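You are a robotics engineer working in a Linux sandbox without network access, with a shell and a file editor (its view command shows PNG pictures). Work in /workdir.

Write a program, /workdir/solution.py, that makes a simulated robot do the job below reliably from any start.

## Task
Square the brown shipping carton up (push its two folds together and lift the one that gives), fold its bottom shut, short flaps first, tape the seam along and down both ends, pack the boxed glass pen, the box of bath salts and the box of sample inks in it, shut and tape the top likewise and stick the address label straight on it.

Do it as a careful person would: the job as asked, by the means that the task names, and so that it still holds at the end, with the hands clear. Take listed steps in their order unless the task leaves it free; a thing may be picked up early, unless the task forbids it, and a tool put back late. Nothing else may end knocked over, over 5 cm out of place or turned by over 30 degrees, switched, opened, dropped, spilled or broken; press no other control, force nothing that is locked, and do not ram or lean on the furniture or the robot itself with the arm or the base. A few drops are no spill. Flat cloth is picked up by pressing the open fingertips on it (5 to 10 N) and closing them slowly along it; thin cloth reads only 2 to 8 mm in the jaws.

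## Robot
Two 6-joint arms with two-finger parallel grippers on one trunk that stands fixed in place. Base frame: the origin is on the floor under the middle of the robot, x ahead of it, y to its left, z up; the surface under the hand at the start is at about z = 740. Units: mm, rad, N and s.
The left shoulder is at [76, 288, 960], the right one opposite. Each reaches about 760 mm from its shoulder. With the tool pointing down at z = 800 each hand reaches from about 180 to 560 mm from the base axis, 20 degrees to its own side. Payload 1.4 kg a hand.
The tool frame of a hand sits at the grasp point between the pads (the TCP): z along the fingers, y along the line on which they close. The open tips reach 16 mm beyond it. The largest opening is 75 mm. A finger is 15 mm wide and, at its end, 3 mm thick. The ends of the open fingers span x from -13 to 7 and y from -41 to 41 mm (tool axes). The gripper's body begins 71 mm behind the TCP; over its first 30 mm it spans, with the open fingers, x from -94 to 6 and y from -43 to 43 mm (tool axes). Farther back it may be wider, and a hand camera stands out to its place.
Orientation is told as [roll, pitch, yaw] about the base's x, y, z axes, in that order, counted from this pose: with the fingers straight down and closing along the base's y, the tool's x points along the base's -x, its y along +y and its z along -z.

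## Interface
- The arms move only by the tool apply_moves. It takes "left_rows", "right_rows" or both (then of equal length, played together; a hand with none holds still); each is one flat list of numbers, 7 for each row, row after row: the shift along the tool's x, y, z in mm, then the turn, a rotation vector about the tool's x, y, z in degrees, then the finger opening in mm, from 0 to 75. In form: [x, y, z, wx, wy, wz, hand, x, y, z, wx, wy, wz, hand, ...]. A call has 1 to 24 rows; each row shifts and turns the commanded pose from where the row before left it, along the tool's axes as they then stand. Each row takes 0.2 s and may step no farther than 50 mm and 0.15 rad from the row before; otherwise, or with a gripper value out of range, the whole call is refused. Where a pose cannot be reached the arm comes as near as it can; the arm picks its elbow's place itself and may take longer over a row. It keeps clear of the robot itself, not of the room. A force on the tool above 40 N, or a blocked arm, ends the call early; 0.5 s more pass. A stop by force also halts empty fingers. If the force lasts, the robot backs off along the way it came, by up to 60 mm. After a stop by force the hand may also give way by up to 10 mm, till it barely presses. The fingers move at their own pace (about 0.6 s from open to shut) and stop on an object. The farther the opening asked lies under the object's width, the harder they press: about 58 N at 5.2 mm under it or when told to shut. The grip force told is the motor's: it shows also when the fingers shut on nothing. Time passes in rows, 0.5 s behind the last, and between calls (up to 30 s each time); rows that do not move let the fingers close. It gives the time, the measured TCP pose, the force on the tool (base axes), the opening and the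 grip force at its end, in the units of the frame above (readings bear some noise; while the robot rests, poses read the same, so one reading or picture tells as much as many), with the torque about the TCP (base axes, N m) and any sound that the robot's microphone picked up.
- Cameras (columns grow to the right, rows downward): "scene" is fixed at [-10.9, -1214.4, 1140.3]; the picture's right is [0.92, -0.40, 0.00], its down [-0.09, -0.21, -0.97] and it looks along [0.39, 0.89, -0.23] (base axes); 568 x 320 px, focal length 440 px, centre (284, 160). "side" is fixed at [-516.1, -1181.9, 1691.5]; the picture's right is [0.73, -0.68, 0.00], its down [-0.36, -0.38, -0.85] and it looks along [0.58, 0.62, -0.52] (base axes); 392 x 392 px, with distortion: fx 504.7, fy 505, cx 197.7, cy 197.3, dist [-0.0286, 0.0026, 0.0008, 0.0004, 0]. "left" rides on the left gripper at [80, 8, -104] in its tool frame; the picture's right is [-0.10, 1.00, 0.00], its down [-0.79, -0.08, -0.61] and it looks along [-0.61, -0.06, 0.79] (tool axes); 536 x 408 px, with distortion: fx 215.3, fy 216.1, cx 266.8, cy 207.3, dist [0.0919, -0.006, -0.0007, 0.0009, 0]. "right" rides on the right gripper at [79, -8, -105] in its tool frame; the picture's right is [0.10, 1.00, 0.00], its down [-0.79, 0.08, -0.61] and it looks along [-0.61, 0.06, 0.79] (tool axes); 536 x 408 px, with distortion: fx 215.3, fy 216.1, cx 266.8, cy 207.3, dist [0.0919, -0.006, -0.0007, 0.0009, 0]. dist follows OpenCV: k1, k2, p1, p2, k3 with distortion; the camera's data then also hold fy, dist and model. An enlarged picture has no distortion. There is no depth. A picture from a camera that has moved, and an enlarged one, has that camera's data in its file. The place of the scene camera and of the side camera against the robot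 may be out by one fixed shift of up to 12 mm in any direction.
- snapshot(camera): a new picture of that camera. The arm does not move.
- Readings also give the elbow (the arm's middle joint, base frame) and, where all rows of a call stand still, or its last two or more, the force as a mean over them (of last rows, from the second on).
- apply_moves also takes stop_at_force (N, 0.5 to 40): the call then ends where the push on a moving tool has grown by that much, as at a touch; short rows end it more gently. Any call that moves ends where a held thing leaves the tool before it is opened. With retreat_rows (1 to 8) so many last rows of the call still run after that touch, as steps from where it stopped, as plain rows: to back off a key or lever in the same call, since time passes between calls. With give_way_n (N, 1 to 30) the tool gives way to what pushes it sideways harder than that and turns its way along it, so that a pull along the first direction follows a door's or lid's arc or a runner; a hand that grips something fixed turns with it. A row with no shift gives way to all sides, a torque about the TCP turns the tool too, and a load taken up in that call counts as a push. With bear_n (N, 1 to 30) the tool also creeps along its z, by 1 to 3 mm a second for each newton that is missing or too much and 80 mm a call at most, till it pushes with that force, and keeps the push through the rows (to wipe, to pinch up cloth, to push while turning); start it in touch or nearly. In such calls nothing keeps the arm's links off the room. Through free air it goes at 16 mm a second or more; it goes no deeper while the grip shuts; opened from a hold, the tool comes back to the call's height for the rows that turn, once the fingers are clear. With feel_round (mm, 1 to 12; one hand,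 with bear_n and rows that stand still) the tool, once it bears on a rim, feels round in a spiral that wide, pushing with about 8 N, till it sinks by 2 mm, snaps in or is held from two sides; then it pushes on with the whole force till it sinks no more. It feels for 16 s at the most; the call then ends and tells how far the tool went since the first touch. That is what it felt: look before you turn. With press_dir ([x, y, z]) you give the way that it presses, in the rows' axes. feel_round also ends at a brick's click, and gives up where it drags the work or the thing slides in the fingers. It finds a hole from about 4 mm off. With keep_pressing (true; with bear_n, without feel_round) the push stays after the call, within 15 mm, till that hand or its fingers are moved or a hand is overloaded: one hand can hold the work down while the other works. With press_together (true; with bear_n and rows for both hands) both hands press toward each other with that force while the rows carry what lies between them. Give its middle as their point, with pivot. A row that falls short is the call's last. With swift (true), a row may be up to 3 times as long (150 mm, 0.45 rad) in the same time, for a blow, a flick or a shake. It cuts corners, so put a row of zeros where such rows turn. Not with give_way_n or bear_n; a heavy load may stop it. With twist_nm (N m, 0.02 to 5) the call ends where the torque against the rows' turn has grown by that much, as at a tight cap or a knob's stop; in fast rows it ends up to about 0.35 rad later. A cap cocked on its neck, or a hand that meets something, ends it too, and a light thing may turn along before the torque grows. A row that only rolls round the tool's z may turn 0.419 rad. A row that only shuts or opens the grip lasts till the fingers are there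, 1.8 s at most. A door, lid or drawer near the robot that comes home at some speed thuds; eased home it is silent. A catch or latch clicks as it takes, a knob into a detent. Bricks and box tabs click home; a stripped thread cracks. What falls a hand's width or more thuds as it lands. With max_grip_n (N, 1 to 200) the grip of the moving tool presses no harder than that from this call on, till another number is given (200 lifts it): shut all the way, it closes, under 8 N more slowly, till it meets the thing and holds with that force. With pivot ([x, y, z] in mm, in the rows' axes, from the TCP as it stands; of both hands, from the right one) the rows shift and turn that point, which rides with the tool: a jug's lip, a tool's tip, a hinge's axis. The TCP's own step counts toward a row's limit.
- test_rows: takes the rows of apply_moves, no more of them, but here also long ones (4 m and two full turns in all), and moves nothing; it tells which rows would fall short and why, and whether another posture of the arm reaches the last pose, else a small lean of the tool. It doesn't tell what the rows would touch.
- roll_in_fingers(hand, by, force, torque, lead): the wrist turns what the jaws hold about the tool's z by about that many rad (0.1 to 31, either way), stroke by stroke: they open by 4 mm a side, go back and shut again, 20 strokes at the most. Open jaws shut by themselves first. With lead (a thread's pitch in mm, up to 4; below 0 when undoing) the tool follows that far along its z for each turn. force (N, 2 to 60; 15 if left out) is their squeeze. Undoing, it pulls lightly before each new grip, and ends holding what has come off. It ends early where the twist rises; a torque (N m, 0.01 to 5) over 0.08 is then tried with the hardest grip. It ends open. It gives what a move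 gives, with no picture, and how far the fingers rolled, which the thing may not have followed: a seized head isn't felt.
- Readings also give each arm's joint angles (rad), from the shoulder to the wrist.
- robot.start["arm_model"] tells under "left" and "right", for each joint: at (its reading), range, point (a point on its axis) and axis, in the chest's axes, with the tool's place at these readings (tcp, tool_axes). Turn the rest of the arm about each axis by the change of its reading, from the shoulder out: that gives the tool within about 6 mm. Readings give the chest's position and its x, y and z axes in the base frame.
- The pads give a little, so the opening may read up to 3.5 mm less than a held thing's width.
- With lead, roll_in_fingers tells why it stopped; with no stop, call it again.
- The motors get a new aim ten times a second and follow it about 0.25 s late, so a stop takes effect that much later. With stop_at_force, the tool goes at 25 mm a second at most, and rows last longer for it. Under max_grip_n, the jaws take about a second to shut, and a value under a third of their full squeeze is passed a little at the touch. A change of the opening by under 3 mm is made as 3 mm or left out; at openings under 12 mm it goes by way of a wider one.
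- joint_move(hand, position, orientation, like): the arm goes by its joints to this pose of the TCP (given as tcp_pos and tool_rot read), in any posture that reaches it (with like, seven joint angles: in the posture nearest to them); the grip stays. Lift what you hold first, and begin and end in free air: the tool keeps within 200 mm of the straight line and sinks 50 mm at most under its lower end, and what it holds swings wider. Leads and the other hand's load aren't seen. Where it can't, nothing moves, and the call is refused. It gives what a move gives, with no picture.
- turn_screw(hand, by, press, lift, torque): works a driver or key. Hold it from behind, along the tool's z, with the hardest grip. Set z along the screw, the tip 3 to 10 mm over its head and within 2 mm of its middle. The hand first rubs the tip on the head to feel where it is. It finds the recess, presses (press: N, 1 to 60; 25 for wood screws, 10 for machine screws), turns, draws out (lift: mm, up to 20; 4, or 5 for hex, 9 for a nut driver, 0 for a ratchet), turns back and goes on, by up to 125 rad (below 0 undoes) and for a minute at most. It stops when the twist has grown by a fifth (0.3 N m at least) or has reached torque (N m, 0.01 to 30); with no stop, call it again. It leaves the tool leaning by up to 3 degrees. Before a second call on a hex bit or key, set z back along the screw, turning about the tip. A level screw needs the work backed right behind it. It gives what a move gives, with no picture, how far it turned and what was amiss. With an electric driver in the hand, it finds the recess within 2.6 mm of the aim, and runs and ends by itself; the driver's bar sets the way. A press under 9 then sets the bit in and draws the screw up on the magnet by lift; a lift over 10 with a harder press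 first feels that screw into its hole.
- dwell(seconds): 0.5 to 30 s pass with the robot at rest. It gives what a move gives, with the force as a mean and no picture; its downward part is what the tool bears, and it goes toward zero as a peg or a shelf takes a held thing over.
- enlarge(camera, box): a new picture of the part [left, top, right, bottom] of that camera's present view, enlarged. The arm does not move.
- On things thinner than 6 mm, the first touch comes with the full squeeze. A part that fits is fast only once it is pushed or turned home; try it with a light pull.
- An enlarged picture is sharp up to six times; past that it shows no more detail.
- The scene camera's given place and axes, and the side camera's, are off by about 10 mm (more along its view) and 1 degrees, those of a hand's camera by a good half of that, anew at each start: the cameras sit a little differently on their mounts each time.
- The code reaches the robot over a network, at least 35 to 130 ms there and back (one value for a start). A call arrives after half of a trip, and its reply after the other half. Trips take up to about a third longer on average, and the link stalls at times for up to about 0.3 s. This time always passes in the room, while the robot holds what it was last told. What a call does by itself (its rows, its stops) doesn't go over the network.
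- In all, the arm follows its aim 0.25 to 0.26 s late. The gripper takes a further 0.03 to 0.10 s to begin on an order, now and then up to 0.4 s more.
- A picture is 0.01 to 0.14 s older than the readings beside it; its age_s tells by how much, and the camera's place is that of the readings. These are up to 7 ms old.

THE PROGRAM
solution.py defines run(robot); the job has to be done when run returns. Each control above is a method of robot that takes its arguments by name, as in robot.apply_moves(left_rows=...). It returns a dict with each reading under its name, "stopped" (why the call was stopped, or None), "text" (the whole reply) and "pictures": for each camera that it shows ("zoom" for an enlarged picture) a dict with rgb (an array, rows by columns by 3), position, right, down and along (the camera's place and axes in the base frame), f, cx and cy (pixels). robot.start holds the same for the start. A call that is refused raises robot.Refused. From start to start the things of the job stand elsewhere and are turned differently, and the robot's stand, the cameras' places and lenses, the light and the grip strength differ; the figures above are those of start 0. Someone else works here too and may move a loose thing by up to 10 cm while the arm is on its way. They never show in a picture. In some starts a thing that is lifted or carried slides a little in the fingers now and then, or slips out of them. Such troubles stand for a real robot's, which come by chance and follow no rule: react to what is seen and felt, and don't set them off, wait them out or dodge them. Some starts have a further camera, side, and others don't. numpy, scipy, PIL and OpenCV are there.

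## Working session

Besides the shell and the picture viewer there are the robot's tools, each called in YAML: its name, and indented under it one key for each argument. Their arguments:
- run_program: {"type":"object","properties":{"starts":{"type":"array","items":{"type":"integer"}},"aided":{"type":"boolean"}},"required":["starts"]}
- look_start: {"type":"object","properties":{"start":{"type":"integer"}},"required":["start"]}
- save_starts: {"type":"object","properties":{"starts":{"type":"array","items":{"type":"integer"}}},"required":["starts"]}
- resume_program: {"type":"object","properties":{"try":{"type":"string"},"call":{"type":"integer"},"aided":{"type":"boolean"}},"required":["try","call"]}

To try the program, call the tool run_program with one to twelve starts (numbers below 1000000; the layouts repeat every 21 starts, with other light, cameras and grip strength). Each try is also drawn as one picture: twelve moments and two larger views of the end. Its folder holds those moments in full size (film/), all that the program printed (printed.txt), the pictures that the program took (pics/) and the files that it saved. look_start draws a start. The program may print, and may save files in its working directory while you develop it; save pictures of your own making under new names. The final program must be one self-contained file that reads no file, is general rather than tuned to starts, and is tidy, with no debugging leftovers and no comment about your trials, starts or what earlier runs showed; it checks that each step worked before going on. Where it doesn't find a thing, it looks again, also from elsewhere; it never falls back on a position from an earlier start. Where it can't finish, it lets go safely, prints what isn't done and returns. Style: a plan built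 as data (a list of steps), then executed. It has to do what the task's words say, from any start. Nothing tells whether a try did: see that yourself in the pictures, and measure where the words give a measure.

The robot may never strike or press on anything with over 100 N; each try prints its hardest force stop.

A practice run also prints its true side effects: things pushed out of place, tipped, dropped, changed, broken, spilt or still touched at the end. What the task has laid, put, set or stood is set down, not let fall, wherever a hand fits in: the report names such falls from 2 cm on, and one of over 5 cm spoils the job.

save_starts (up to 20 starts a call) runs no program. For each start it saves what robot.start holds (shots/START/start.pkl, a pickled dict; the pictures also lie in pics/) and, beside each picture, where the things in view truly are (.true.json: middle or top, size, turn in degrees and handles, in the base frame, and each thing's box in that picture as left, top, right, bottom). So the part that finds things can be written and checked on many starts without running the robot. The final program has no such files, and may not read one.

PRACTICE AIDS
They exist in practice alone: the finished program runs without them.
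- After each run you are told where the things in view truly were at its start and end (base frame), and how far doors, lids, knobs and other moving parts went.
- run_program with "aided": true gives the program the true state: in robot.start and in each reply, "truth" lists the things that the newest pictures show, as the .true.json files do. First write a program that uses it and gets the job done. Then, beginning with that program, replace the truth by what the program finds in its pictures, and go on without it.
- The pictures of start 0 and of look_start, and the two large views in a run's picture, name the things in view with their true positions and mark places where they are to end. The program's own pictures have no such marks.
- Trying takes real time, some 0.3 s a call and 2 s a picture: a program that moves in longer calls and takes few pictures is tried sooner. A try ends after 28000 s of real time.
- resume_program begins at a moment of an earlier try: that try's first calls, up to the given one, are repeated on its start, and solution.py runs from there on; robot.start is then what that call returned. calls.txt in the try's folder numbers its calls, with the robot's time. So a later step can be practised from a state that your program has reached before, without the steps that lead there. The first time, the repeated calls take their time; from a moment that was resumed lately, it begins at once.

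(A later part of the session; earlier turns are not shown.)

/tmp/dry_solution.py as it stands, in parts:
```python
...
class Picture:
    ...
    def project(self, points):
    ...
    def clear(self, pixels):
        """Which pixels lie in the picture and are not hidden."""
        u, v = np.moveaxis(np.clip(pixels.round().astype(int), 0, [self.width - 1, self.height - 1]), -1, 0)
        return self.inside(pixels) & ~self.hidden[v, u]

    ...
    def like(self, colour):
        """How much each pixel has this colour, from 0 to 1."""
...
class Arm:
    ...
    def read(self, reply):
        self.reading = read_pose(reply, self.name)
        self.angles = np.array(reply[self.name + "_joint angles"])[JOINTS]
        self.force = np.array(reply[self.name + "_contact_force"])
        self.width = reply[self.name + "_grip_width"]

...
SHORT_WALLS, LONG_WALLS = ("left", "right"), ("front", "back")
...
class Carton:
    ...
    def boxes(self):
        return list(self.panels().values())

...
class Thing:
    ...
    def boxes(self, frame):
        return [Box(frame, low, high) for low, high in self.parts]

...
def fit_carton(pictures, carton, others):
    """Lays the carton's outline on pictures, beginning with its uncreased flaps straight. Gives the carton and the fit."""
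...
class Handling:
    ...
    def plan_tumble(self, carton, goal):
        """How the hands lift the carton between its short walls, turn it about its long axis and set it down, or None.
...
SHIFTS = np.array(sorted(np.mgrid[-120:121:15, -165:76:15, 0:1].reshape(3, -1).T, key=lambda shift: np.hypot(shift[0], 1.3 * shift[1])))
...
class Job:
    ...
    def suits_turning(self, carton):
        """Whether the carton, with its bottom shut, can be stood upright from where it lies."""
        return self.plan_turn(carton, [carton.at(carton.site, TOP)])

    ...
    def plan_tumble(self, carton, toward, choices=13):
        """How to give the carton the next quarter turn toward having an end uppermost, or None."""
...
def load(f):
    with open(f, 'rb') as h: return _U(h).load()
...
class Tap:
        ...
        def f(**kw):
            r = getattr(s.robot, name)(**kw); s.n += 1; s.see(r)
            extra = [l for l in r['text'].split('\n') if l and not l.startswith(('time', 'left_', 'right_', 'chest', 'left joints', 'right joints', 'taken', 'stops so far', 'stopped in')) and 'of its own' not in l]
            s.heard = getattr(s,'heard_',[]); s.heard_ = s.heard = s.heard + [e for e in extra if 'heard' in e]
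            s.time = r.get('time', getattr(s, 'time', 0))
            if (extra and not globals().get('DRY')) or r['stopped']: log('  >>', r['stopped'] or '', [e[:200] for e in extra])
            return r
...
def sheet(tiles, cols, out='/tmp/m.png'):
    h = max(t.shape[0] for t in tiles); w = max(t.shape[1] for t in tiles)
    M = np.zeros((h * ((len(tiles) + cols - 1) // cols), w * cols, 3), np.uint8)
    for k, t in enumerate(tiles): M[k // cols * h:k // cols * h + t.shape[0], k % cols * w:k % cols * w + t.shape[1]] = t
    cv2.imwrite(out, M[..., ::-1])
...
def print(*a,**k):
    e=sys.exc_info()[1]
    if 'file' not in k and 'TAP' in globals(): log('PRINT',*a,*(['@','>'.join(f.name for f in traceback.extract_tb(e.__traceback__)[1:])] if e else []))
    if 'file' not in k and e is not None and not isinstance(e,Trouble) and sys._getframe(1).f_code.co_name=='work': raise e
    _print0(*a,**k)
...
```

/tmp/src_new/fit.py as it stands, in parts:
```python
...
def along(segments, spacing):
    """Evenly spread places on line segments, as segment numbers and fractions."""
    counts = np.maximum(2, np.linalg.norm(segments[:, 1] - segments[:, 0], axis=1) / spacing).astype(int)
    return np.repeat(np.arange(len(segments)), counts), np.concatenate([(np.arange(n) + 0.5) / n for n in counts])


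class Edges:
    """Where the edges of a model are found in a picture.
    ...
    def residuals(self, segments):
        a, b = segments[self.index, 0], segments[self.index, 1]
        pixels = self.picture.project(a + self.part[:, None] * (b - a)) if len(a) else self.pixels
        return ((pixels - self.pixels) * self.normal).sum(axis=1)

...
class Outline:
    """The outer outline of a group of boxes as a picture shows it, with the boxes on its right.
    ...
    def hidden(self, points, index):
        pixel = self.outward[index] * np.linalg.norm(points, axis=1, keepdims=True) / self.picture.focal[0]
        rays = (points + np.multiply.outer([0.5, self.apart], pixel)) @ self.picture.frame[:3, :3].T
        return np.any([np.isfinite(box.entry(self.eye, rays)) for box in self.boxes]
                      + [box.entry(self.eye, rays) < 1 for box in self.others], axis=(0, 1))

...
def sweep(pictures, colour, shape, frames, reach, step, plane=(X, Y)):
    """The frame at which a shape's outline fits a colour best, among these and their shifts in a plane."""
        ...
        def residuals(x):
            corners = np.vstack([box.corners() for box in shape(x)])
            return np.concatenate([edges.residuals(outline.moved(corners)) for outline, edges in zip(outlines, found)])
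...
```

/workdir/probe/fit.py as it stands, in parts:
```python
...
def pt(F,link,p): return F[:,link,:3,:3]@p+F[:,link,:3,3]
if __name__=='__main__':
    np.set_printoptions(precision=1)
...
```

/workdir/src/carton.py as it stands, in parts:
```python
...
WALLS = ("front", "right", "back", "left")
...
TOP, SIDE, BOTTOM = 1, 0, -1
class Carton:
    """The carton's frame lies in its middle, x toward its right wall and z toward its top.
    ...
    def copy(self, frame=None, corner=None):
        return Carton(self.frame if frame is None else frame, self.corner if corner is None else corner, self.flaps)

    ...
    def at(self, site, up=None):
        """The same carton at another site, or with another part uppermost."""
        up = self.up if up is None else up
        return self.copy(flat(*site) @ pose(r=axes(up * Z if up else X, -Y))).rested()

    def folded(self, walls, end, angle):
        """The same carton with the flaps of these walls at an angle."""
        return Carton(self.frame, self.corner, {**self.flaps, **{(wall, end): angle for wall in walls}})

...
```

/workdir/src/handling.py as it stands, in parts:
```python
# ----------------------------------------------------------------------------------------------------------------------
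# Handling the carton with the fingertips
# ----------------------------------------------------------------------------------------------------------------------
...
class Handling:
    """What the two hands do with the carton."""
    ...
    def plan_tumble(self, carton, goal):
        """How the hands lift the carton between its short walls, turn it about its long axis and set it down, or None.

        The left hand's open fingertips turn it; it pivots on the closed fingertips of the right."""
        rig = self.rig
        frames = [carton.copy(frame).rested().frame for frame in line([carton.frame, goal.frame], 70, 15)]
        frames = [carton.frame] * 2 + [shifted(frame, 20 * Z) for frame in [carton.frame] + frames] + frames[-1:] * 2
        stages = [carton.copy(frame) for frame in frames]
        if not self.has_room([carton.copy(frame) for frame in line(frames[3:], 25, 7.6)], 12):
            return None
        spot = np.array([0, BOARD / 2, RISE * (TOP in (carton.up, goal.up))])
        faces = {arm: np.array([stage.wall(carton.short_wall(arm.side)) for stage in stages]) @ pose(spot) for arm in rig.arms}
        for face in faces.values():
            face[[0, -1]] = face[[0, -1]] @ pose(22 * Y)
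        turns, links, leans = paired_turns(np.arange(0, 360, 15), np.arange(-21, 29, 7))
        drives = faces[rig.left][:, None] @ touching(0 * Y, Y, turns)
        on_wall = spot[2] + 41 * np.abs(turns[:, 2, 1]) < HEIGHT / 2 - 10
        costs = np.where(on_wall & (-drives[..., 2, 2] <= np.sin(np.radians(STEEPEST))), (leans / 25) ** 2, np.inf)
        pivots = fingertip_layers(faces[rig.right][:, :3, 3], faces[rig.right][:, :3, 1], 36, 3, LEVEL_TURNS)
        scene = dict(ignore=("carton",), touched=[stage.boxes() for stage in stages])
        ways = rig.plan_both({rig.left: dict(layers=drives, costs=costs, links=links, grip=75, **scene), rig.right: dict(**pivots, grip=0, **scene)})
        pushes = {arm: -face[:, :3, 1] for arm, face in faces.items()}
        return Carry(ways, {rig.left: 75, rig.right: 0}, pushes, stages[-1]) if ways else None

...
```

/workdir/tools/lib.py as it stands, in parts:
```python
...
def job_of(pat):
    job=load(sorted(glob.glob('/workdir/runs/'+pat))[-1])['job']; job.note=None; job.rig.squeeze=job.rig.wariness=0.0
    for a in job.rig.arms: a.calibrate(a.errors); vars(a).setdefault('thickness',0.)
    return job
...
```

```bash
cd /workdir && sed -n 284,305p src/rig.py; cat > /tmp/t.py <<'EOF'
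exec(open('/workdir/tools/lib.py').read())
job=job_of('105_start201/ck_*_s13.pkl')
c=load(glob.glob('/workdir/runs/105_start201/cases/0466_carton.pkl')[0])['found']
hands=job.hands; rig=job.rig
tray=Carton(np.eye(4)).folded(WALLS,BOTTOM,90)
real=rig.clearance; rec=[]
def cl(arm,qs,**k):
    r=real(arm,qs,**k); rec.append((arm.name[0],len(qs),round(float(r.max()),1))); return r
rig.clearance=cl
for name,cc in (('ideal',tray),('seen',c),('seen90',c.copy(corner=90)),('ideal88.7',tray.copy(corner=88.7)),('ideal87',tray.copy(corner=87)),('ideal92',tray.copy(corner=92))):
    st=cc.at(job.stands[BOTTOM],BOTTOM); g=st.at(job.stands[TOP],SIDE); rec.clear()
    print(name,bool(hands.plan_tumble(st,g)),rec)
EOF
python3 /tmp/t.py; cat src/carton.py
```

```text
    def plan_both(self, wishes):
        """Ways for both arms that keep clear of each other, or None. The wishes are the arguments of plan."""
        best = None
        for leader, follower in (self.arms, self.arms[::-1]):
            one = self.plan(leader, **{**wishes[leader], "ignore": (*wishes[leader].get("ignore", ()), "arm")})
            if one is None:
                return None
            with leader.supposing(grip=wishes[leader]["grip"]):
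                two = self.plan(follower, **wishes[follower], others=one.qs)
            if two is not None and (best is None or one.cost + two.cost < sum(way.cost for way in best.values())):
                best = {leader: one, follower: two}
        return best

    def route(self, arm, goal, ignore=(), margin=22.0):
        """A way through free air from where the arm stands to these joint angles, or None."""
        start = arm.goal
        ends = np.array([start, goal])
        near_ends = np.minimum(self.clearance(arm, ends, ignore) - 2, margin)
        weight = JOINT_WEIGHTS

        def free(a, b):
            qs = joint_line(a, b)
ideal True [('l', 20, 48.1), ('l', 21, 26.1), ('l', 28, 28.0), ('l', 28, 28.0), ('l', 24, 28.0), ('l', 19, 28.0), ('l', 13, 28.0), ('l', 7, 26.1), ('l', 3, 23.8), ('l', 2, 13.2), ('l', 1, 13.2), ('r', 38, 48.8), ('r', 37, 26.8), ('r', 37, 26.8), ('r', 37, 26.8), ('r', 37, 26.8), ('r', 35, 26.8), ('r', 34, 26.8), ('r', 34, 26.8), ('r', 34, 26.8), ('r', 25, 26.7), ('r', 11, 44.4), ('r', 38, 48.8), ('r', 37, 26.8), ('r', 37, 26.8), ('r', 37, 26.8), ('r', 37, 26.8), ('r', 35, 26.8), ('r', 34, 26.8), ('r', 34, 26.8), ('r', 34, 26.8), ('r', 25, 26.7), ('r', 11, 44.4), ('l', 20, 48.1), ('l', 21, 26.1), ('l', 28, 28.0), ('l', 28, 28.0), ('l', 24, 28.0), ('l', 19, 28.0), ('l', 13, 28.0), ('l', 7, 26.1), ('l', 3, 23.8), ('l', 2, 13.2), ('l', 1, 13.2)]
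seen False [('l', 20, 48.1), ('l', 21, 26.1), ('l', 28, 28.0), ('l', 29, 28.0), ('l', 26, 28.0), ('l', 20, 28.0), ('l', 14, 28.0), ('l', 7, 26.1), ('l', 3, 16.5), ('l', 2, -5.1)]
seen90 True [('l', 20, 48.1), ('l', 21, 26.1), ('l', 28, 28.0), ('l', 27, 28.0), ('l', 24, 28.0), ('l', 19, 28.0), ('l', 13, 28.0), ('l', 7, 26.1), ('l', 3, 23.8), ('l', 2, 13.2), ('l', 1, 13.2), ('r', 38, 48.8), ('r', 37, 26.8), ('r', 37, 26.8), ('r', 37, 26.8), ('r', 37, 26.8), ('r', 35, 26.8), ('r', 34, 26.8), ('r', 34, 26.8), ('r', 34, 26.8), ('r', 25, 26.7), ('r', 11, 44.4), ('r', 38, 48.8), ('r', 37, 26.8), ('r', 37, 26.8), ('r', 37, 26.8), ('r', 37, 26.8), ('r', 35, 26.8), ('r', 34, 26.8), ('r', 34, 26.8), ('r', 34, 26.8), ('r', 25, 26.7), ('r', 11, 44.4), ('l', 20, 48.1), ('l', 21, 26.1), ('l', 28, 28.0), ('l', 27, 28.0), ('l', 24, 28.0), ('l', 19, 28.0), ('l', 13, 28.0), ('l', 7, 26.1), ('l', 3, 23.8), ('l', 2, 13.2), ('l', 1, 13.2)]
ideal88.7 False [('l', 20, 48.1), ('l', 21, 26.1), ('l', 28, 28.0), ('l', 29, 28.0), ('l', 26, 28.0), ('l', 20, 28.0), ('l', 14, 28.0), ('l', 7, 26.1), ('l', 3, 16.5), ('l', 2, -5.1)]
ideal87 True [('l', 21, 50.5), ('l', 24, 28.7), ('l', 31, 28.7), ('l', 34, 28.7), ('l', 30, 28.6), ('l', 26, 28.0), ('l', 21, 28.0), ('l', 12, 28.0), ('l', 5, 25.7), ('l', 4, 10.5), ('l', 1, 6.9), ('r', 26, 49.3), ('r', 25, 27.3), ('r', 25, 27.3), ('r', 25, 27.3), ('r', 25, 27.2), ('r', 23, 27.1), ('r', 23, 27.0), ('r', 23, 26.9), ('r', 23, 26.7), ('r', 18, 26.3), ('r', 7, 42.8), ('r', 26, 49.3), ('r', 25, 27.3), ('r', 25, 27.3), ('r', 25, 27.3), ('r', 25, 27.2), ('r', 23, 27.1), ('r', 23, 27.0), ('r', 23, 26.9), ('r', 23, 26.7), ('r', 18, 26.3), ('r', 7, 42.8), ('l', 21, 50.5), ('l', 24, 28.7), ('l', 31, 28.7), ('l', 34, 28.7), ('l', 30, 28.6), ('l', 26, 28.0), ('l', 21, 28.0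), ('l', 12, 28.0), ('l', 5, 25.7), ('l', 4, 10.5), ('l', 1, 6.9)]
ideal92 False [('l', 20, 48.1), ('l', 21, 26.1), ('l', 26, 28.0), ('l', 28, 28.0), ('l', 26, 28.0), ('l', 18, 26.1), ('l', 13, 26.1), ('l', 10, 26.1), ('l', 5, 23.8), ('l', 4, 8.0)]
# ----------------------------------------------------------------------------------------------------------------------
# The carton
# ----------------------------------------------------------------------------------------------------------------------

LENGTH, WIDTH, HEIGHT, FLAP, BOARD = 230.0, 150.0, 111.0, 76.0, 3.5
WALLS = ("front", "right", "back", "left")
SHORT_WALLS, LONG_WALLS = ("left", "right"), ("front", "back")
TOP, SIDE, BOTTOM = 1, 0, -1


class Carton:
    """The carton's frame lies in its middle, x toward its right wall and z toward its top.

    The corner angle is 0 when it is flat and 90 when it is square; a flap's angle is 0 in line with its wall
    and 90 when it is shut."""

    def __init__(self, frame, corner=90.0, flaps=None):
        self.frame, self.corner = frame, corner
        self.flaps = dict(flaps or {(wall, end): 0.0 for wall in WALLS for end in (TOP, BOTTOM)})

    def copy(self, frame=None, corner=None):
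        return Carton(self.frame if frame is None else frame, self.corner if corner is None else corner, self.flaps)

    @property
    def up(self):
        """What is uppermost: its top, a side or its bottom."""
        return int(round(self.frame[2, 2]))

    @property
    def site(self):
        """Where its middle is, and how far its length is turned from the robot's right."""
        return np.array([*self.frame[:2, 3], wrap(heading(self.frame[:, 0]) + 90)])

    def at(self, site, up=None):
        """The same carton at another site, or with another part uppermost."""
        up = self.up if up is None else up
        return self.copy(flat(*site) @ pose(r=axes(up * Z if up else X, -Y))).rested()

    def folded(self, walls, end, angle):
        """The same carton with the flaps of these walls at an angle."""
        return Carton(self.frame, self.corner, {**self.flaps, **{(wall, end): angle for wall in walls}})

    def wall(self, name):
        """The frame in the middle of a wall's board, with y pointing out of the carton and z toward its top."""
        across = rot(Z, -self.corner)[:, 0]
        middle, turned = {"front": (-across * WIDTH / 2, 0), "right": (X * LENGTH / 2, -self.corner),
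                          "back": (across * WIDTH / 2, 180), "left": (-X * LENGTH / 2, 180 - self.corner)}[name]
        return self.frame @ pose(middle, rot(Z, turned)) @ pose(Y * BOARD / 2)

    def flap(self, name, end, angle=None):
        """The frame in the middle of a flap's crease, with y on its outer side and z toward its free edge."""
        angle = self.flaps[name, end] if angle is None else angle
        height = HEIGHT / 2 - (BOARD if name in SHORT_WALLS else 0)
        return self.wall(name) @ pose(Z * end * height, np.diag([end, 1.0, end]) @ rot(X, angle))

    def short_wall(self, side):
        """The short wall on the robot's left (1) or right (-1)."""
        return max(SHORT_WALLS, key=lambda name: side * self.wall(name)[1, 3])

    def long_wall(self, side):
        """The long wall that is farther from the robot (1) or nearer (-1)."""
        return max(LONG_WALLS, key=lambda name: side * self.wall(name)[0, 3])

    def panels(self):
        """A box for each wall and flap."""
        boxes = {}
        for name in WALLS:
            half = np.array([WIDTH, BOARD, HEIGHT - 2 * BOARD] if name in SHORT_WALLS else [LENGTH, BOARD, HEIGHT]) / 2
            boxes[name] = Box(self.wall(name), -half, half)
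            for end in (TOP, BOTTOM):
                boxes[name, end] = Box(self.flap(name, end), [3 - half[0], -BOARD / 2, 0], [half[0] - 3, BOARD / 2, FLAP])
        return boxes

    def boxes(self):
        return list(self.panels().values())

    def corners(self):
        return np.vstack([box.corners() for box in self.boxes()])

    def hull(self):
        """The smallest box around it."""
        corners = apply(inv(self.frame), self.corners())
        return Box(self.frame, corners.min(axis=0), corners.max(axis=0))

    def rested(self):
        """The same carton, lowered or raised on to the table."""
        return self.copy(shifted(self.frame, Z * (TABLE - self.corners()[:, 2].min())))


def lying_carton(bed, corner):
    """The carton on its front wall, whose middle is at a frame on the table, with its x along the frame's."""
    across = WIDTH / 2 * rot(Y, -corner)[:, 0]
    return Carton(bed @ pose(across + BOARD * Z, axes(Y, X)), corner)


def bed_of(carton):
    """The frame on the table under the middle of the lying carton's front wall."""
    return flat(*apply(carton.frame, rot(Z, -carton.corner)[:, 0] * -WIDTH / 2)[:2], carton.site[2] - 90)


def seam_of(carton):
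    """The frame in the middle of the standing carton's upper face, with x along the seam to the robot's right."""
    return flat(*carton.site[:2], carton.site[2] - 90, carton.frame[2, 3] + (HEIGHT + BOARD) / 2)
```

```bash
cd /workdir && nproc && ls -d runs/10[0-5]_*/ck_*_s13.pkl | wc -l && cat > /tmp/tum.py <<'EOF'
import sys
exec(open('/workdir/tools/lib.py').read())
from multiprocessing import Pool
src=open('/workdir/src/handling.py').read()
def variant(old,new):
    assert old in src
    g=dict(globals()); exec(src.replace(old,new),g); return g['Handling'].plan_tumble
V={'now':Handling.plan_tumble,'roll7.5':variant('np.arange(0, 360, 15), np.arange(-21, 29, 7)','np.arange(0, 360, 7.5), np.arange(-21, 29, 7)')}
def one(f):
    job=job_of(f[len('/workdir/runs/'):]); r=np.random.default_rng(1); out={k:[0,0,0.] for k in V}
    tray=Carton(np.eye(4)).folded(WALLS,BOTTOM,90)
    for i in range(8):
        c=tray.copy(corner=r.uniform(87,92.5))
        for w in WALLS: c=c.folded([w],TOP,r.uniform(0,3))
        site=job.stands[BOTTOM]+r.uniform(-1,1,3)*[6,6,2]
        for k,v in V.items():
            Handling.plan_tumble=v; t0=time.process_time()
            a=bool(job.plan_tumble(c.at(site,BOTTOM),TOP)); b=a or bool(job.plan_tumble(c.copy(corner=90).at(site,BOTTOM),TOP))
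            out[k][0]+=a; out[k][1]+=b; out[k][2]+=round(time.process_time()-t0)
    return f[14:28],out
if __name__=='__main__':
    with Pool(int(sys.argv[1])) as p:
        for r in p.imap(one,sorted(glob.glob('/workdir/runs/10[135]_*/ck_*_s13.pkl'))): print(*r,flush=True)
EOF
OMP_NUM_THREADS=1 OPENBLAS_NUM_THREADS=1 timeout 560 python3 /tmp/tum.py 3
```

```text
2
18
101_start105/c {'now': [8, 8, 8.0], 'roll7.5': [8, 8, 8.0]}
101_start107/c {'now': [8, 8, 3.0], 'roll7.5': [8, 8, 8.0]}
101_start112/c {'now': [7, 8, 6.0], 'roll7.5': [7, 8, 15.0]}
101_start122/c {'now': [8, 8, 4.0], 'roll7.5': [8, 8, 8.0]}
101_start124/c {'now': [8, 8, 6.0], 'roll7.5': [8, 8, 11.0]}
101_start99/ck {'now': [8, 8, 2.0], 'roll7.5': [8, 8, 2.0]}
103_start126/c {'now': [8, 8, 8.0], 'roll7.5': [8, 8, 8.0]}
103_start128/c {'now': [8, 8, 2.0], 'roll7.5': [8, 8, 8.0]}
103_start131/c {'now': [8, 8, 0.0], 'roll7.5': [8, 8, 8.0]}
103_start141/c {'now': [8, 8, 2.0], 'roll7.5': [8, 8, 3.0]}
103_start143/c {'now': [8, 8, 4.0], 'roll7.5': [8, 8, 8.0]}
103_start145/c {'now': [8, 8, 10.0], 'roll7.5': [8, 8, 15.0]}
105_start200/c {'now': [8, 8, 8.0], 'roll7.5': [8, 8, 8.0]}
105_start201/c {'now': [8, 8, 5.0], 'roll7.5': [8, 8, 9.0]}
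105_start207/c {'now': [8, 8, 0.0], 'roll7.5': [8, 8, 8.0]}
105_start209/c {'now': [8, 8, 8.0], 'roll7.5': [8, 8, 8.0]}
105_start211/c {'now': [8, 8, 3.0], 'roll7.5': [8, 8, 8.0]}
105_start213/c {'now': [8, 8, 8.0], 'roll7.5': [8, 8, 8.0]}
```

```bash
cd /workdir && cat > /tmp/t.py <<'EOF'
exec(open('/workdir/tools/lib.py').read())
job=job_of('105_start201/ck_*_s13.pkl')
c=load(glob.glob('/workdir/runs/105_start201/cases/0466_carton.pkl')[0])['found']
hands=job.hands; rig=job.rig
print('direct',bool(job.plan_tumble(c,TOP)))
for cc in (c,c.copy(corner=90)):
  print([ (int(bool(hands.plan_tumble(cc,g))),int(bool(job.suits_turning(g)))) for site in job.stands[TOP]+SHIFTS[:13] for g in [cc.at(site,SIDE)]])
c2=load(glob.glob('/workdir/runs/105_start201/cases/0493_carton.pkl')[0])['found']
print('second',c2.site,c2.corner,bool(job.plan_tumble(c2,TOP)),bool(job.plan_tumble(c2.copy(corner=90),TOP)))
real=rig.clearance; rec=[]
def cl(arm,qs,**k):
    r=real(arm,qs,**k); rec.append((arm.name[0],len(qs),round(float(r.max()),1))); return r
rig.clearance=cl
for site in [job.landings[TOP],c2.site,job.stands[TOP]]:
    rec.clear(); print(site,bool(hands.plan_tumble(c2,c2.at(site,TOP))),rec)
o=load(glob.glob('/workdir/runs/105_start201/cases/0466_carton.pkl')[0])['others']
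print({k:[b.frame[:3,3].round() for b in v][:2] for k,v in o.items()})
print({k:[b.frame[:3,3].round() for b in v][:2] for k,v in rig.obstacles.items()})
print([ (a.name,a.goal.round(2),a.grip) for a in rig.arms])
EOF
OMP_NUM_THREADS=1 python3 /tmp/t.py
```

```text
direct False
[(0, 1), (0, 0), (0, 1), (0, 1), (0, 0), (0, 1), (0, 0), (0, 1), (0, 1), (0, 0), (1, 0), (0, 0), (0, 0)]
[(1, 1), (0, 0), (1, 1), (1, 1), (1, 1), (1, 1), (0, 0), (1, 1), (1, 1), (0, 0), (1, 0), (0, 0), (0, 0)]
second [ 434.4 -194.6   10.3] 89.46698624832447 False False
[ 450 -165    3] False []
[ 434.4 -194.6   10.3] False [('l', 9, 7.3), ('l', 3, 3.3)]
[ 405. -195.   11.] False []
{'room': [array([ 776., -323.,  860.]), array([ 886., -339.,  840.])], 'label': [array([614.,  18., 777.]), array([560.,  18., 813.])], 'carton': [array([ 373., -225.,  872.]), array([ 374., -224.,  778.])], 'bath salts': [array([447., 301., 757.])], 'pen': [array([296., 278., 758.])], 'inks': [array([536., 275., 758.])], 'tape gun': [array([ 221., -774.,  771.]), array([ 335., -722.,  771.])]}
{'room': [array([ 776., -323.,  860.]), array([ 886., -339.,  840.])], 'label': [array([614.,  18., 777.]), array([560.,  18., 813.])], 'carton': [array([ 373., -225.,  872.]), array([ 374., -224.,  778.])], 'bath salts': [array([447., 301., 757.])], 'pen': [array([296., 278., 758.])], 'inks': [array([536., 275., 758.])], 'tape gun': [array([ 221., -774.,  771.]), array([ 335., -722.,  771.])]}
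[('left', array([ 0.1, -0.3,  1.9,  1.1,  1.6, -0. ]), 0.0), ('right', array([-0.6,  0.6,  2.1,  0.9,  0.3,  1.9]), 42.0)]
```

```bash
cd /workdir && cat src/fit.py | sed -n 1,140p; cat > /tmp/sh.py <<'EOF'
import sys
exec(open('/workdir/tools/lib.py').read())
for f in sorted(glob.glob('/workdir/runs/10[135]_*/cases/*_carton.pkl')):
    c=load(f); g=c['guesses']
    if len(g)<2 or g[0].up==0 or min(g[0].flaps[w,g[0].up] for w in WALLS)<85 or min(g[1].flaps[w,g[0].up] for w in WALLS)>85: continue
    d=os.path.dirname(os.path.dirname(f)); ps=[load(f'{d}/looks/{n:04d}.pkl') for n in c['looks'][:2]]
    others=[b for k,v in c['others'].items() if k!='carton' for b in v]; out=[]
    for guess in g:
        frames=[guess.at(guess.site+[0,0,y]).frame for y in range(-6,7,3)]
        frame=sweep(ps,'card',lambda fr:guess.copy(fr).boxes(),frames,20,5); k,fit=fit_carton(ps,guess.copy(frame),others)
        out.append((round(float(fit.share),2),fit.count,[round(k.flaps[w,k.up]) for w in LONG_WALLS]))
    print(f[14:26],f[-15:-11],g[0].up,len(c['looks']),out,flush=True)
EOF
OMP_NUM_THREADS=1 timeout 570 python3 /tmp/sh.py
```

```text
def solve(residuals, x, sigma, centre=None, scale=1.0, rounds=6):
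    """Robust least squares with a Gaussian prior. Gives the solution and its covariance."""
    x, sigma = np.array(x, float), np.asarray(sigma, float)
    centre = np.zeros(len(x)) if centre is None else np.asarray(centre, float)
    steps = np.diag(np.minimum(sigma, 1.0) * 1e-3)
    for _ in range(rounds):
        r = residuals(x)
        jac = np.column_stack([(residuals(x + s) - r) / s.max() for s in steps])
        step = np.zeros(len(x))
        for _ in range(5):
            weight = 1 / (1 + ((r + jac @ step) / scale) ** 2) / scale ** 2 / 4
            normal = jac.T @ (jac * weight[:, None]) + np.diag(sigma ** -2.0)
            step = -np.linalg.solve(normal, jac.T @ (weight * r) + (x - centre) / sigma ** 2)
        x += step
        if np.abs(step).max() < 0.02:
            break
    return x, np.linalg.inv(normal)


def along(segments, spacing):
    """Evenly spread places on line segments, as segment numbers and fractions."""
    counts = np.maximum(2, np.linalg.norm(segments[:, 1] - segments[:, 0], axis=1) / spacing).astype(int)
    return np.repeat(np.arange(len(segments)), counts), np.concatenate([(np.arange(n) + 0.5) / n for n in counts])


class Edges:
    """Where the edges of a model are found in a picture.

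    Segments are given in the camera's frame. With sign 1 the feature is higher on the right of a segment
    as the picture shows it, with -1 on its left, with 0 on either side. Of two edges, the one nearer to the aim
    is taken, which lies so many pixels to the right."""

    def __init__(self, picture, feature, segments, search, least, sign=1, spacing=5.0, hidden=None, aim=0):
        self.picture = picture
        index, part = along(segments, spacing)
        a, b = segments[index, 0], segments[index, 1]
        points = a + part[:, None] * (b - a)
        pixels = picture.project(points)
        tangent = picture.project(points + 0.01 * (b - a)) - pixels
        tangent /= np.linalg.norm(tangent, axis=1, keepdims=True) + 1e-9
        normal = tangent[:, ::-1] * [-1, 1]
        seen = picture.inside(pixels, 4) & (points[:, 2] > 15) & picture.clear(pixels)
        if hidden is not None:
            seen &= ~hidden(points, index)
        offsets = np.arange(-search - 1.5, search + 1.6, 0.5)
        line = pixels[:, None] + offsets[None, :, None] * normal[:, None]
        profile = sum(sample(feature, line + k * tangent[:, None]) for k in (-1.2, 0, 1.2)) / 3
        slope = gaussian_filter1d(profile, 1.4, axis=1, order=1) * 2
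        sign = np.broadcast_to(sign, len(segments))[index, None]
        slope = np.where(sign == 0, np.abs(slope), slope * sign)
        slope[~picture.clear(line)] = 0
        peak = (slope[:, 3:-3] >= slope[:, 2:-4]) & (slope[:, 3:-3] >= slope[:, 4:-2])
        score = np.minimum(slope[:, 3:-3], 4 * least) + 0.05 * slope[:, 3:-3]
        j = np.argmax(peak * score * (1 - 0.4 * np.abs(offsets[3:-3] - aim) / search), axis=1) + 3
        k = np.arange(len(j))
        before, here, after = slope[k, j - 1], slope[k, j], slope[k, j + 1]
        shift = offsets[j] + 0.25 * np.clip((before - after) / np.minimum(before - 2 * here + after, -1e-6), -1, 1)
        found = seen & (here > least) & peak[k, j - 3]
        self.expected = np.bincount(index[seen], minlength=len(segments))
        self.index, self.part, self.normal = index[found], part[found], normal[found]
        self.pixels = (pixels + shift[:, None] * normal)[found]

    def residuals(self, segments):
        a, b = segments[self.index, 0], segments[self.index, 1]
        pixels = self.picture.project(a + self.part[:, None] * (b - a)) if len(a) else self.pixels
        return ((pixels - self.pixels) * self.normal).sum(axis=1)

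    def support(self, segments, within=1.0):
        """For each segment, how many of its places lie on an edge."""
        return np.bincount(self.index[np.abs(self.residuals(segments)) < within], minlength=len(self.expected))


def chain_of(points):
    points = np.asarray(points, float)
    return np.stack([points[:-1], points[1:]], axis=1)


Fit = namedtuple("Fit", "x share count spread")


class Outline:
    """The outer outline of a group of boxes as a picture shows it, with the boxes on its right.

    Parts of it that lie behind the other boxes, or within so many pixels of another part, are left out."""

    def __init__(self, picture, boxes, others=(), apart=2.0):
        self.picture, self.boxes, self.others, self.apart = picture, boxes, others, apart
        self.eye, shared = picture.frame[:3, 3], np.equal(*SIGNS[BOX_EDGES.T])
        picks = []
        for k, box in enumerate(boxes):
            facing = SIGNS[BOX_EDGES[:, 0]] * apply(inv(box.frame), self.eye) > box.half
            rim = BOX_EDGES[(facing & shared).sum(axis=1) == 1]
            a, b = (box.corners() - self.eye)[rim.T]
            picks.append(8 * k + np.where((np.cross(a, b) @ (box.frame[:3, 3] - self.eye) > 0)[:, None], rim, rim[:, ::-1]))
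        self.picks = np.vstack(picks)
        self.segments = self.moved(np.vstack([box.corners() for box in boxes]))
        self.outward = unit(np.cross(self.segments[:, 1], self.segments[:, 0]))

    def moved(self, corners):
        """Its segments in the camera's frame, for other places of the boxes' corners."""
        return apply(inv(self.picture.frame), corners[self.picks])

    def hidden(self, points, index):
        pixel = self.outward[index] * np.linalg.norm(points, axis=1, keepdims=True) / self.picture.focal[0]
        rays = (points + np.multiply.outer([0.5, self.apart], pixel)) @ self.picture.frame[:3, :3].T
        return np.any([np.isfinite(box.entry(self.eye, rays)) for box in self.boxes]
                      + [box.entry(self.eye, rays) < 1 for box in self.others], axis=(0, 1))

    def flanks(self, offset, spacing):
        """Points of the base frame so many mm inside and outside of the outline."""
        index, part = along(self.segments, spacing)
        points = self.segments[index, 0] + part[:, None] * (self.segments[index, 1] - self.segments[index, 0])
        keep = ~self.hidden(points, index)
        return apply(self.picture.frame, points[keep] + np.multiply.outer([-offset, offset], self.outward[index[keep]]))


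def sweep(pictures, colour, shape, frames, reach, step, plane=(X, Y)):
    """The frame at which a shape's outline fits a colour best, among these and their shifts in a plane."""
    grid = np.arange(-reach, reach + 0.1, step)
    shifts = np.stack(np.meshgrid(grid, grid), axis=-1).reshape(-1, 2) @ np.array(plane)
    scores = np.zeros((len(frames), len(shifts)))
    for picture in pictures:
        like = cv2.GaussianBlur(picture.like(colour), (0, 0), 1.5)
        for k, frame in enumerate(frames):
            boxes = shape(frame)
            spacing = np.clip(max(box.half.max() for box in boxes) / 5, 8, 30)
            points = Outline(picture, boxes).flanks(0.7 * step, spacing)[:, None] + shifts[:, None]
            pixels = picture.pixels(points)
            u, v = np.moveaxis(np.clip(pixels.round().astype(int), 0, [picture.width - 1, picture.height - 1]), -1, 0)
            scores[k] += (np.subtract(*like[v, u]) * picture.clear(pixels).all(axis=0)).sum(axis=1)
    k, shift = np.unravel_index(scores.argmax(), scores.shape)
    return shifted(frames[k], shifts[shift])


def fit_outline(pictures, colour, shape, spread, others=(), searches=(9, 5, 3)):
    """Lays the outline of shape(x) on the edges of a colour. x is expected near 0, within its spread."""
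    x = np.zeros(len(spread))
    for search in searches:
        outlines = [Outline(picture, shape(x), others, search) for picture in pictures]
        found = [Edges(o.picture, o.picture.like(colour), o.segments, search, 0.06, hidden=o.hidden) for o in outlines]
101_start105 0407 -1 2 [(0.92, np.int64(491), [90, 90]), (0.75, np.int64(452), [54, 56])]
101_start105 0931 1 2 [(0.91, np.int64(446), [90, 90]), (0.77, np.int64(421), [58, 55])]
101_start107 0446 -1 2 [(0.91, np.int64(528), [90, 90]), (0.79, np.int64(513), [55, 52])]
101_start112 0470 -1 2 [(0.93, np.int64(559), [90, 90]), (0.81, np.int64(545), [50, 54])]
101_start112 0893 1 2 [(0.86, np.int64(466), [90, 90]), (0.73, np.int64(402), [56, 53])]
101_start122 0466 -1 2 [(0.87, np.int64(523), [90, 90]), (0.8, np.int64(445), [55, 53])]
101_start122 0901 1 2 [(0.9, np.int64(580), [90, 90]), (0.81, np.int64(470), [52, 50])]
101_start124 0395 -1 2 [(0.86, np.int64(500), [90, 90]), (0.74, np.int64(453), [58, 48])]
101_start124 0862 1 2 [(0.89, np.int64(523), [90, 90]), (0.83, np.int64(505), [56, 57])]
101_start99/ 0454 -1 2 [(0.88, np.int64(494), [90, 90]), (0.79, np.int64(458), [55, 51])]
101_start99/ 0967 1 2 [(0.85, np.int64(477), [90, 90]), (0.75, np.int64(461), [56, 53])]
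103_start126 0412 -1 2 [(0.9, np.int64(500), [90, 90]), (0.67, np.int64(367), [53, 53])]
103_start126 0812 1 2 [(0.88, np.int64(456), [90, 90]), (0.75, np.int64(453), [55, 53])]
103_start128 0421 -1 2 [(0.87, np.int64(522), [90, 90]), (0.77, np.int64(467), [58, 56])]
103_start128 0870 1 2 [(0.81, np.int64(480), [90, 90]), (0.72, np.int64(425), [49, 54])]
103_start131 0427 -1 2 [(0.88, np.int64(545), [90, 90]), (0.78, np.int64(503), [53, 50])]
103_start131 0858 1 2 [(0.94, np.int64(556), [90, 90]), (0.76, np.int64(442), [51, 55])]
103_start141 0490 -1 2 [(0.89, np.int64(577), [90, 90]), (0.74, np.int64(485), [52, 55])]
103_start141 0949 1 2 [(0.92, np.int64(489), [90, 90]), (0.69, np.int64(389), [55, 56])]
103_start143 0432 -1 2 [(0.82, np.int64(453), [90, 90]), (0.69, np.int64(389), [52, 51])]
103_start143 0992 1 2 [(0.86, np.int64(483), [90, 90]), (0.79, np.int64(496), [54, 54])]
103_start145 0395 -1 2 [(0.92, np.int64(586), [90, 90]), (0.72, np.int64(429), [55, 52])]
103_start145 0982 1 2 [(0.95, np.int64(493), [90, 90]), (0.8, np.int64(495), [56, 55])]
105_start200 0388 -1 2 [(0.81, np.int64(454), [90, 90]), (0.78, np.int64(482), [53, 57])]
105_start200 0941 1 2 [(0.72, np.int64(440), [90, 90]), (0.71, np.int64(450), [57, 50])]
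105_start201 0436 -1 2 [(0.9, np.int64(517), [90, 90]), (0.83, np.int64(487), [54, 55])]
105_start201 0865 1 2 [(0.89, np.int64(507), [90, 90]), (0.84, np.int64(399), [55, 53])]
105_start207 0384 -1 2 [(0.88, np.int64(560), [90, 90]), (0.79, np.int64(487), [54, 53])]
105_start207 0791 1 2 [(0.8, np.int64(470), [90, 90]), (0.67, np.int64(380), [52, 54])]
105_start209 0413 -1 2 [(0.85, np.int64(503), [90, 90]), (0.77, np.int64(519), [52, 56])]
105_start209 0881 1 2 [(0.86, np.int64(486), [90, 90]), (0.78, np.int64(488), [54, 53])]
105_start211 0476 -1 2 [(0.85, np.int64(476), [90, 90]), (0.73, np.int64(454), [52, 55])]
105_start211 0943 1 2 [(0.94, np.int64(523), [90, 90]), (0.84, np.int64(490), [49, 56])]
105_start213 0378 -1 2 [(0.71, np.int64(406), [90, 90]), (0.59, np.int64(361), [50, 52])]
105_start213 0796 1 2 [(0.85, np.int64(483), [90, 90]), (0.78, np.int64(485), [54, 53])]
```

```bash
cd /workdir && sed -n 140,160p src/fit.py; cat > /tmp/ov.py <<'EOF'
import sys
exec(open('/workdir/tools/lib.py').read())
ims=[]
for f in sys.argv[1:]:
    f=glob.glob('/workdir/runs/'+f)[0]; c=load(f); d=os.path.dirname(os.path.dirname(f)); ps=[load(f'{d}/looks/{n:04d}.pkl') for n in c['looks'][:2]]
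    k=c['found']; others=[b for kk,v in c['others'].items() if kk!='carton' for b in v]
    for p in ps:
        im=cv2.resize(p.rgb.astype(np.uint8),None,fx=2,fy=2,interpolation=cv2.INTER_CUBIC)
        o=Outline(p,k.boxes(),others,3); e=Edges(p,p.like('card'),o.segments,3,0.06,hidden=o.hidden); r=e.residuals(o.segments)
        idx,part=along(o.segments,5.0); pts=o.segments[idx,0]+part[:,None]*(o.segments[idx,1]-o.segments[idx,0]); keep=~o.hidden(pts,idx)
        px=p.project(pts[keep]); px=px[p.clear(px)]
        for u in px: cv2.circle(im,tuple((2*u+.5).round().astype(int)),1,(0,0,255),-1)
        for u,x in zip(e.pixels,r): cv2.circle(im,tuple((2*u+.5).round().astype(int)),1,(0,255,0) if abs(x)<1.5 else (255,0,0),-1)
        lo=np.maximum(2*px.mean(0).astype(int)-[330,280],0); lo=np.minimum(lo,[1072-660,816-560]); ims.append(im[lo[1]:lo[1]+560,lo[0]:lo[0]+660])
        _,fit=fit_carton([p],k,others); print(f[14:],p.n,'alone',round(fit.share,2),fit.x[:4].round(1))
sheet(ims,2)
EOF
python3 /tmp/ov.py 105_start200/cases/0941_carton.pkl 105_start213/cases/0378_carton.pkl
```

```text
        found = [Edges(o.picture, o.picture.like(colour), o.segments, search, 0.06, hidden=o.hidden) for o in outlines]

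        def residuals(x):
            corners = np.vstack([box.corners() for box in shape(x)])
            return np.concatenate([edges.residuals(outline.moved(corners)) for outline, edges in zip(outlines, found)])
        x, covariance = solve(residuals, x, spread, scale=search / 3, rounds=3)
    count = (np.abs(residuals(x)) < 2.5).sum()
    return Fit(x, count / max(sum(edges.expected.sum() for edges in found), 1), count, np.sqrt(np.diag(covariance)))
105_start200/cases/0941_carton.pkl 939 alone 0.91 [-0.2 -0.4 -0.1  0.5]
105_start200/cases/0941_carton.pkl 941 alone 0.83 [ 2.4  1.5  0.4 -0.8]
105_start213/cases/0378_carton.pkl 376 alone 0.76 [-1.8 -4.   0.6 -0.6]
105_start213/cases/0378_carton.pkl 378 alone 0.81 [0.5 0.3 0.3 0.6]
```

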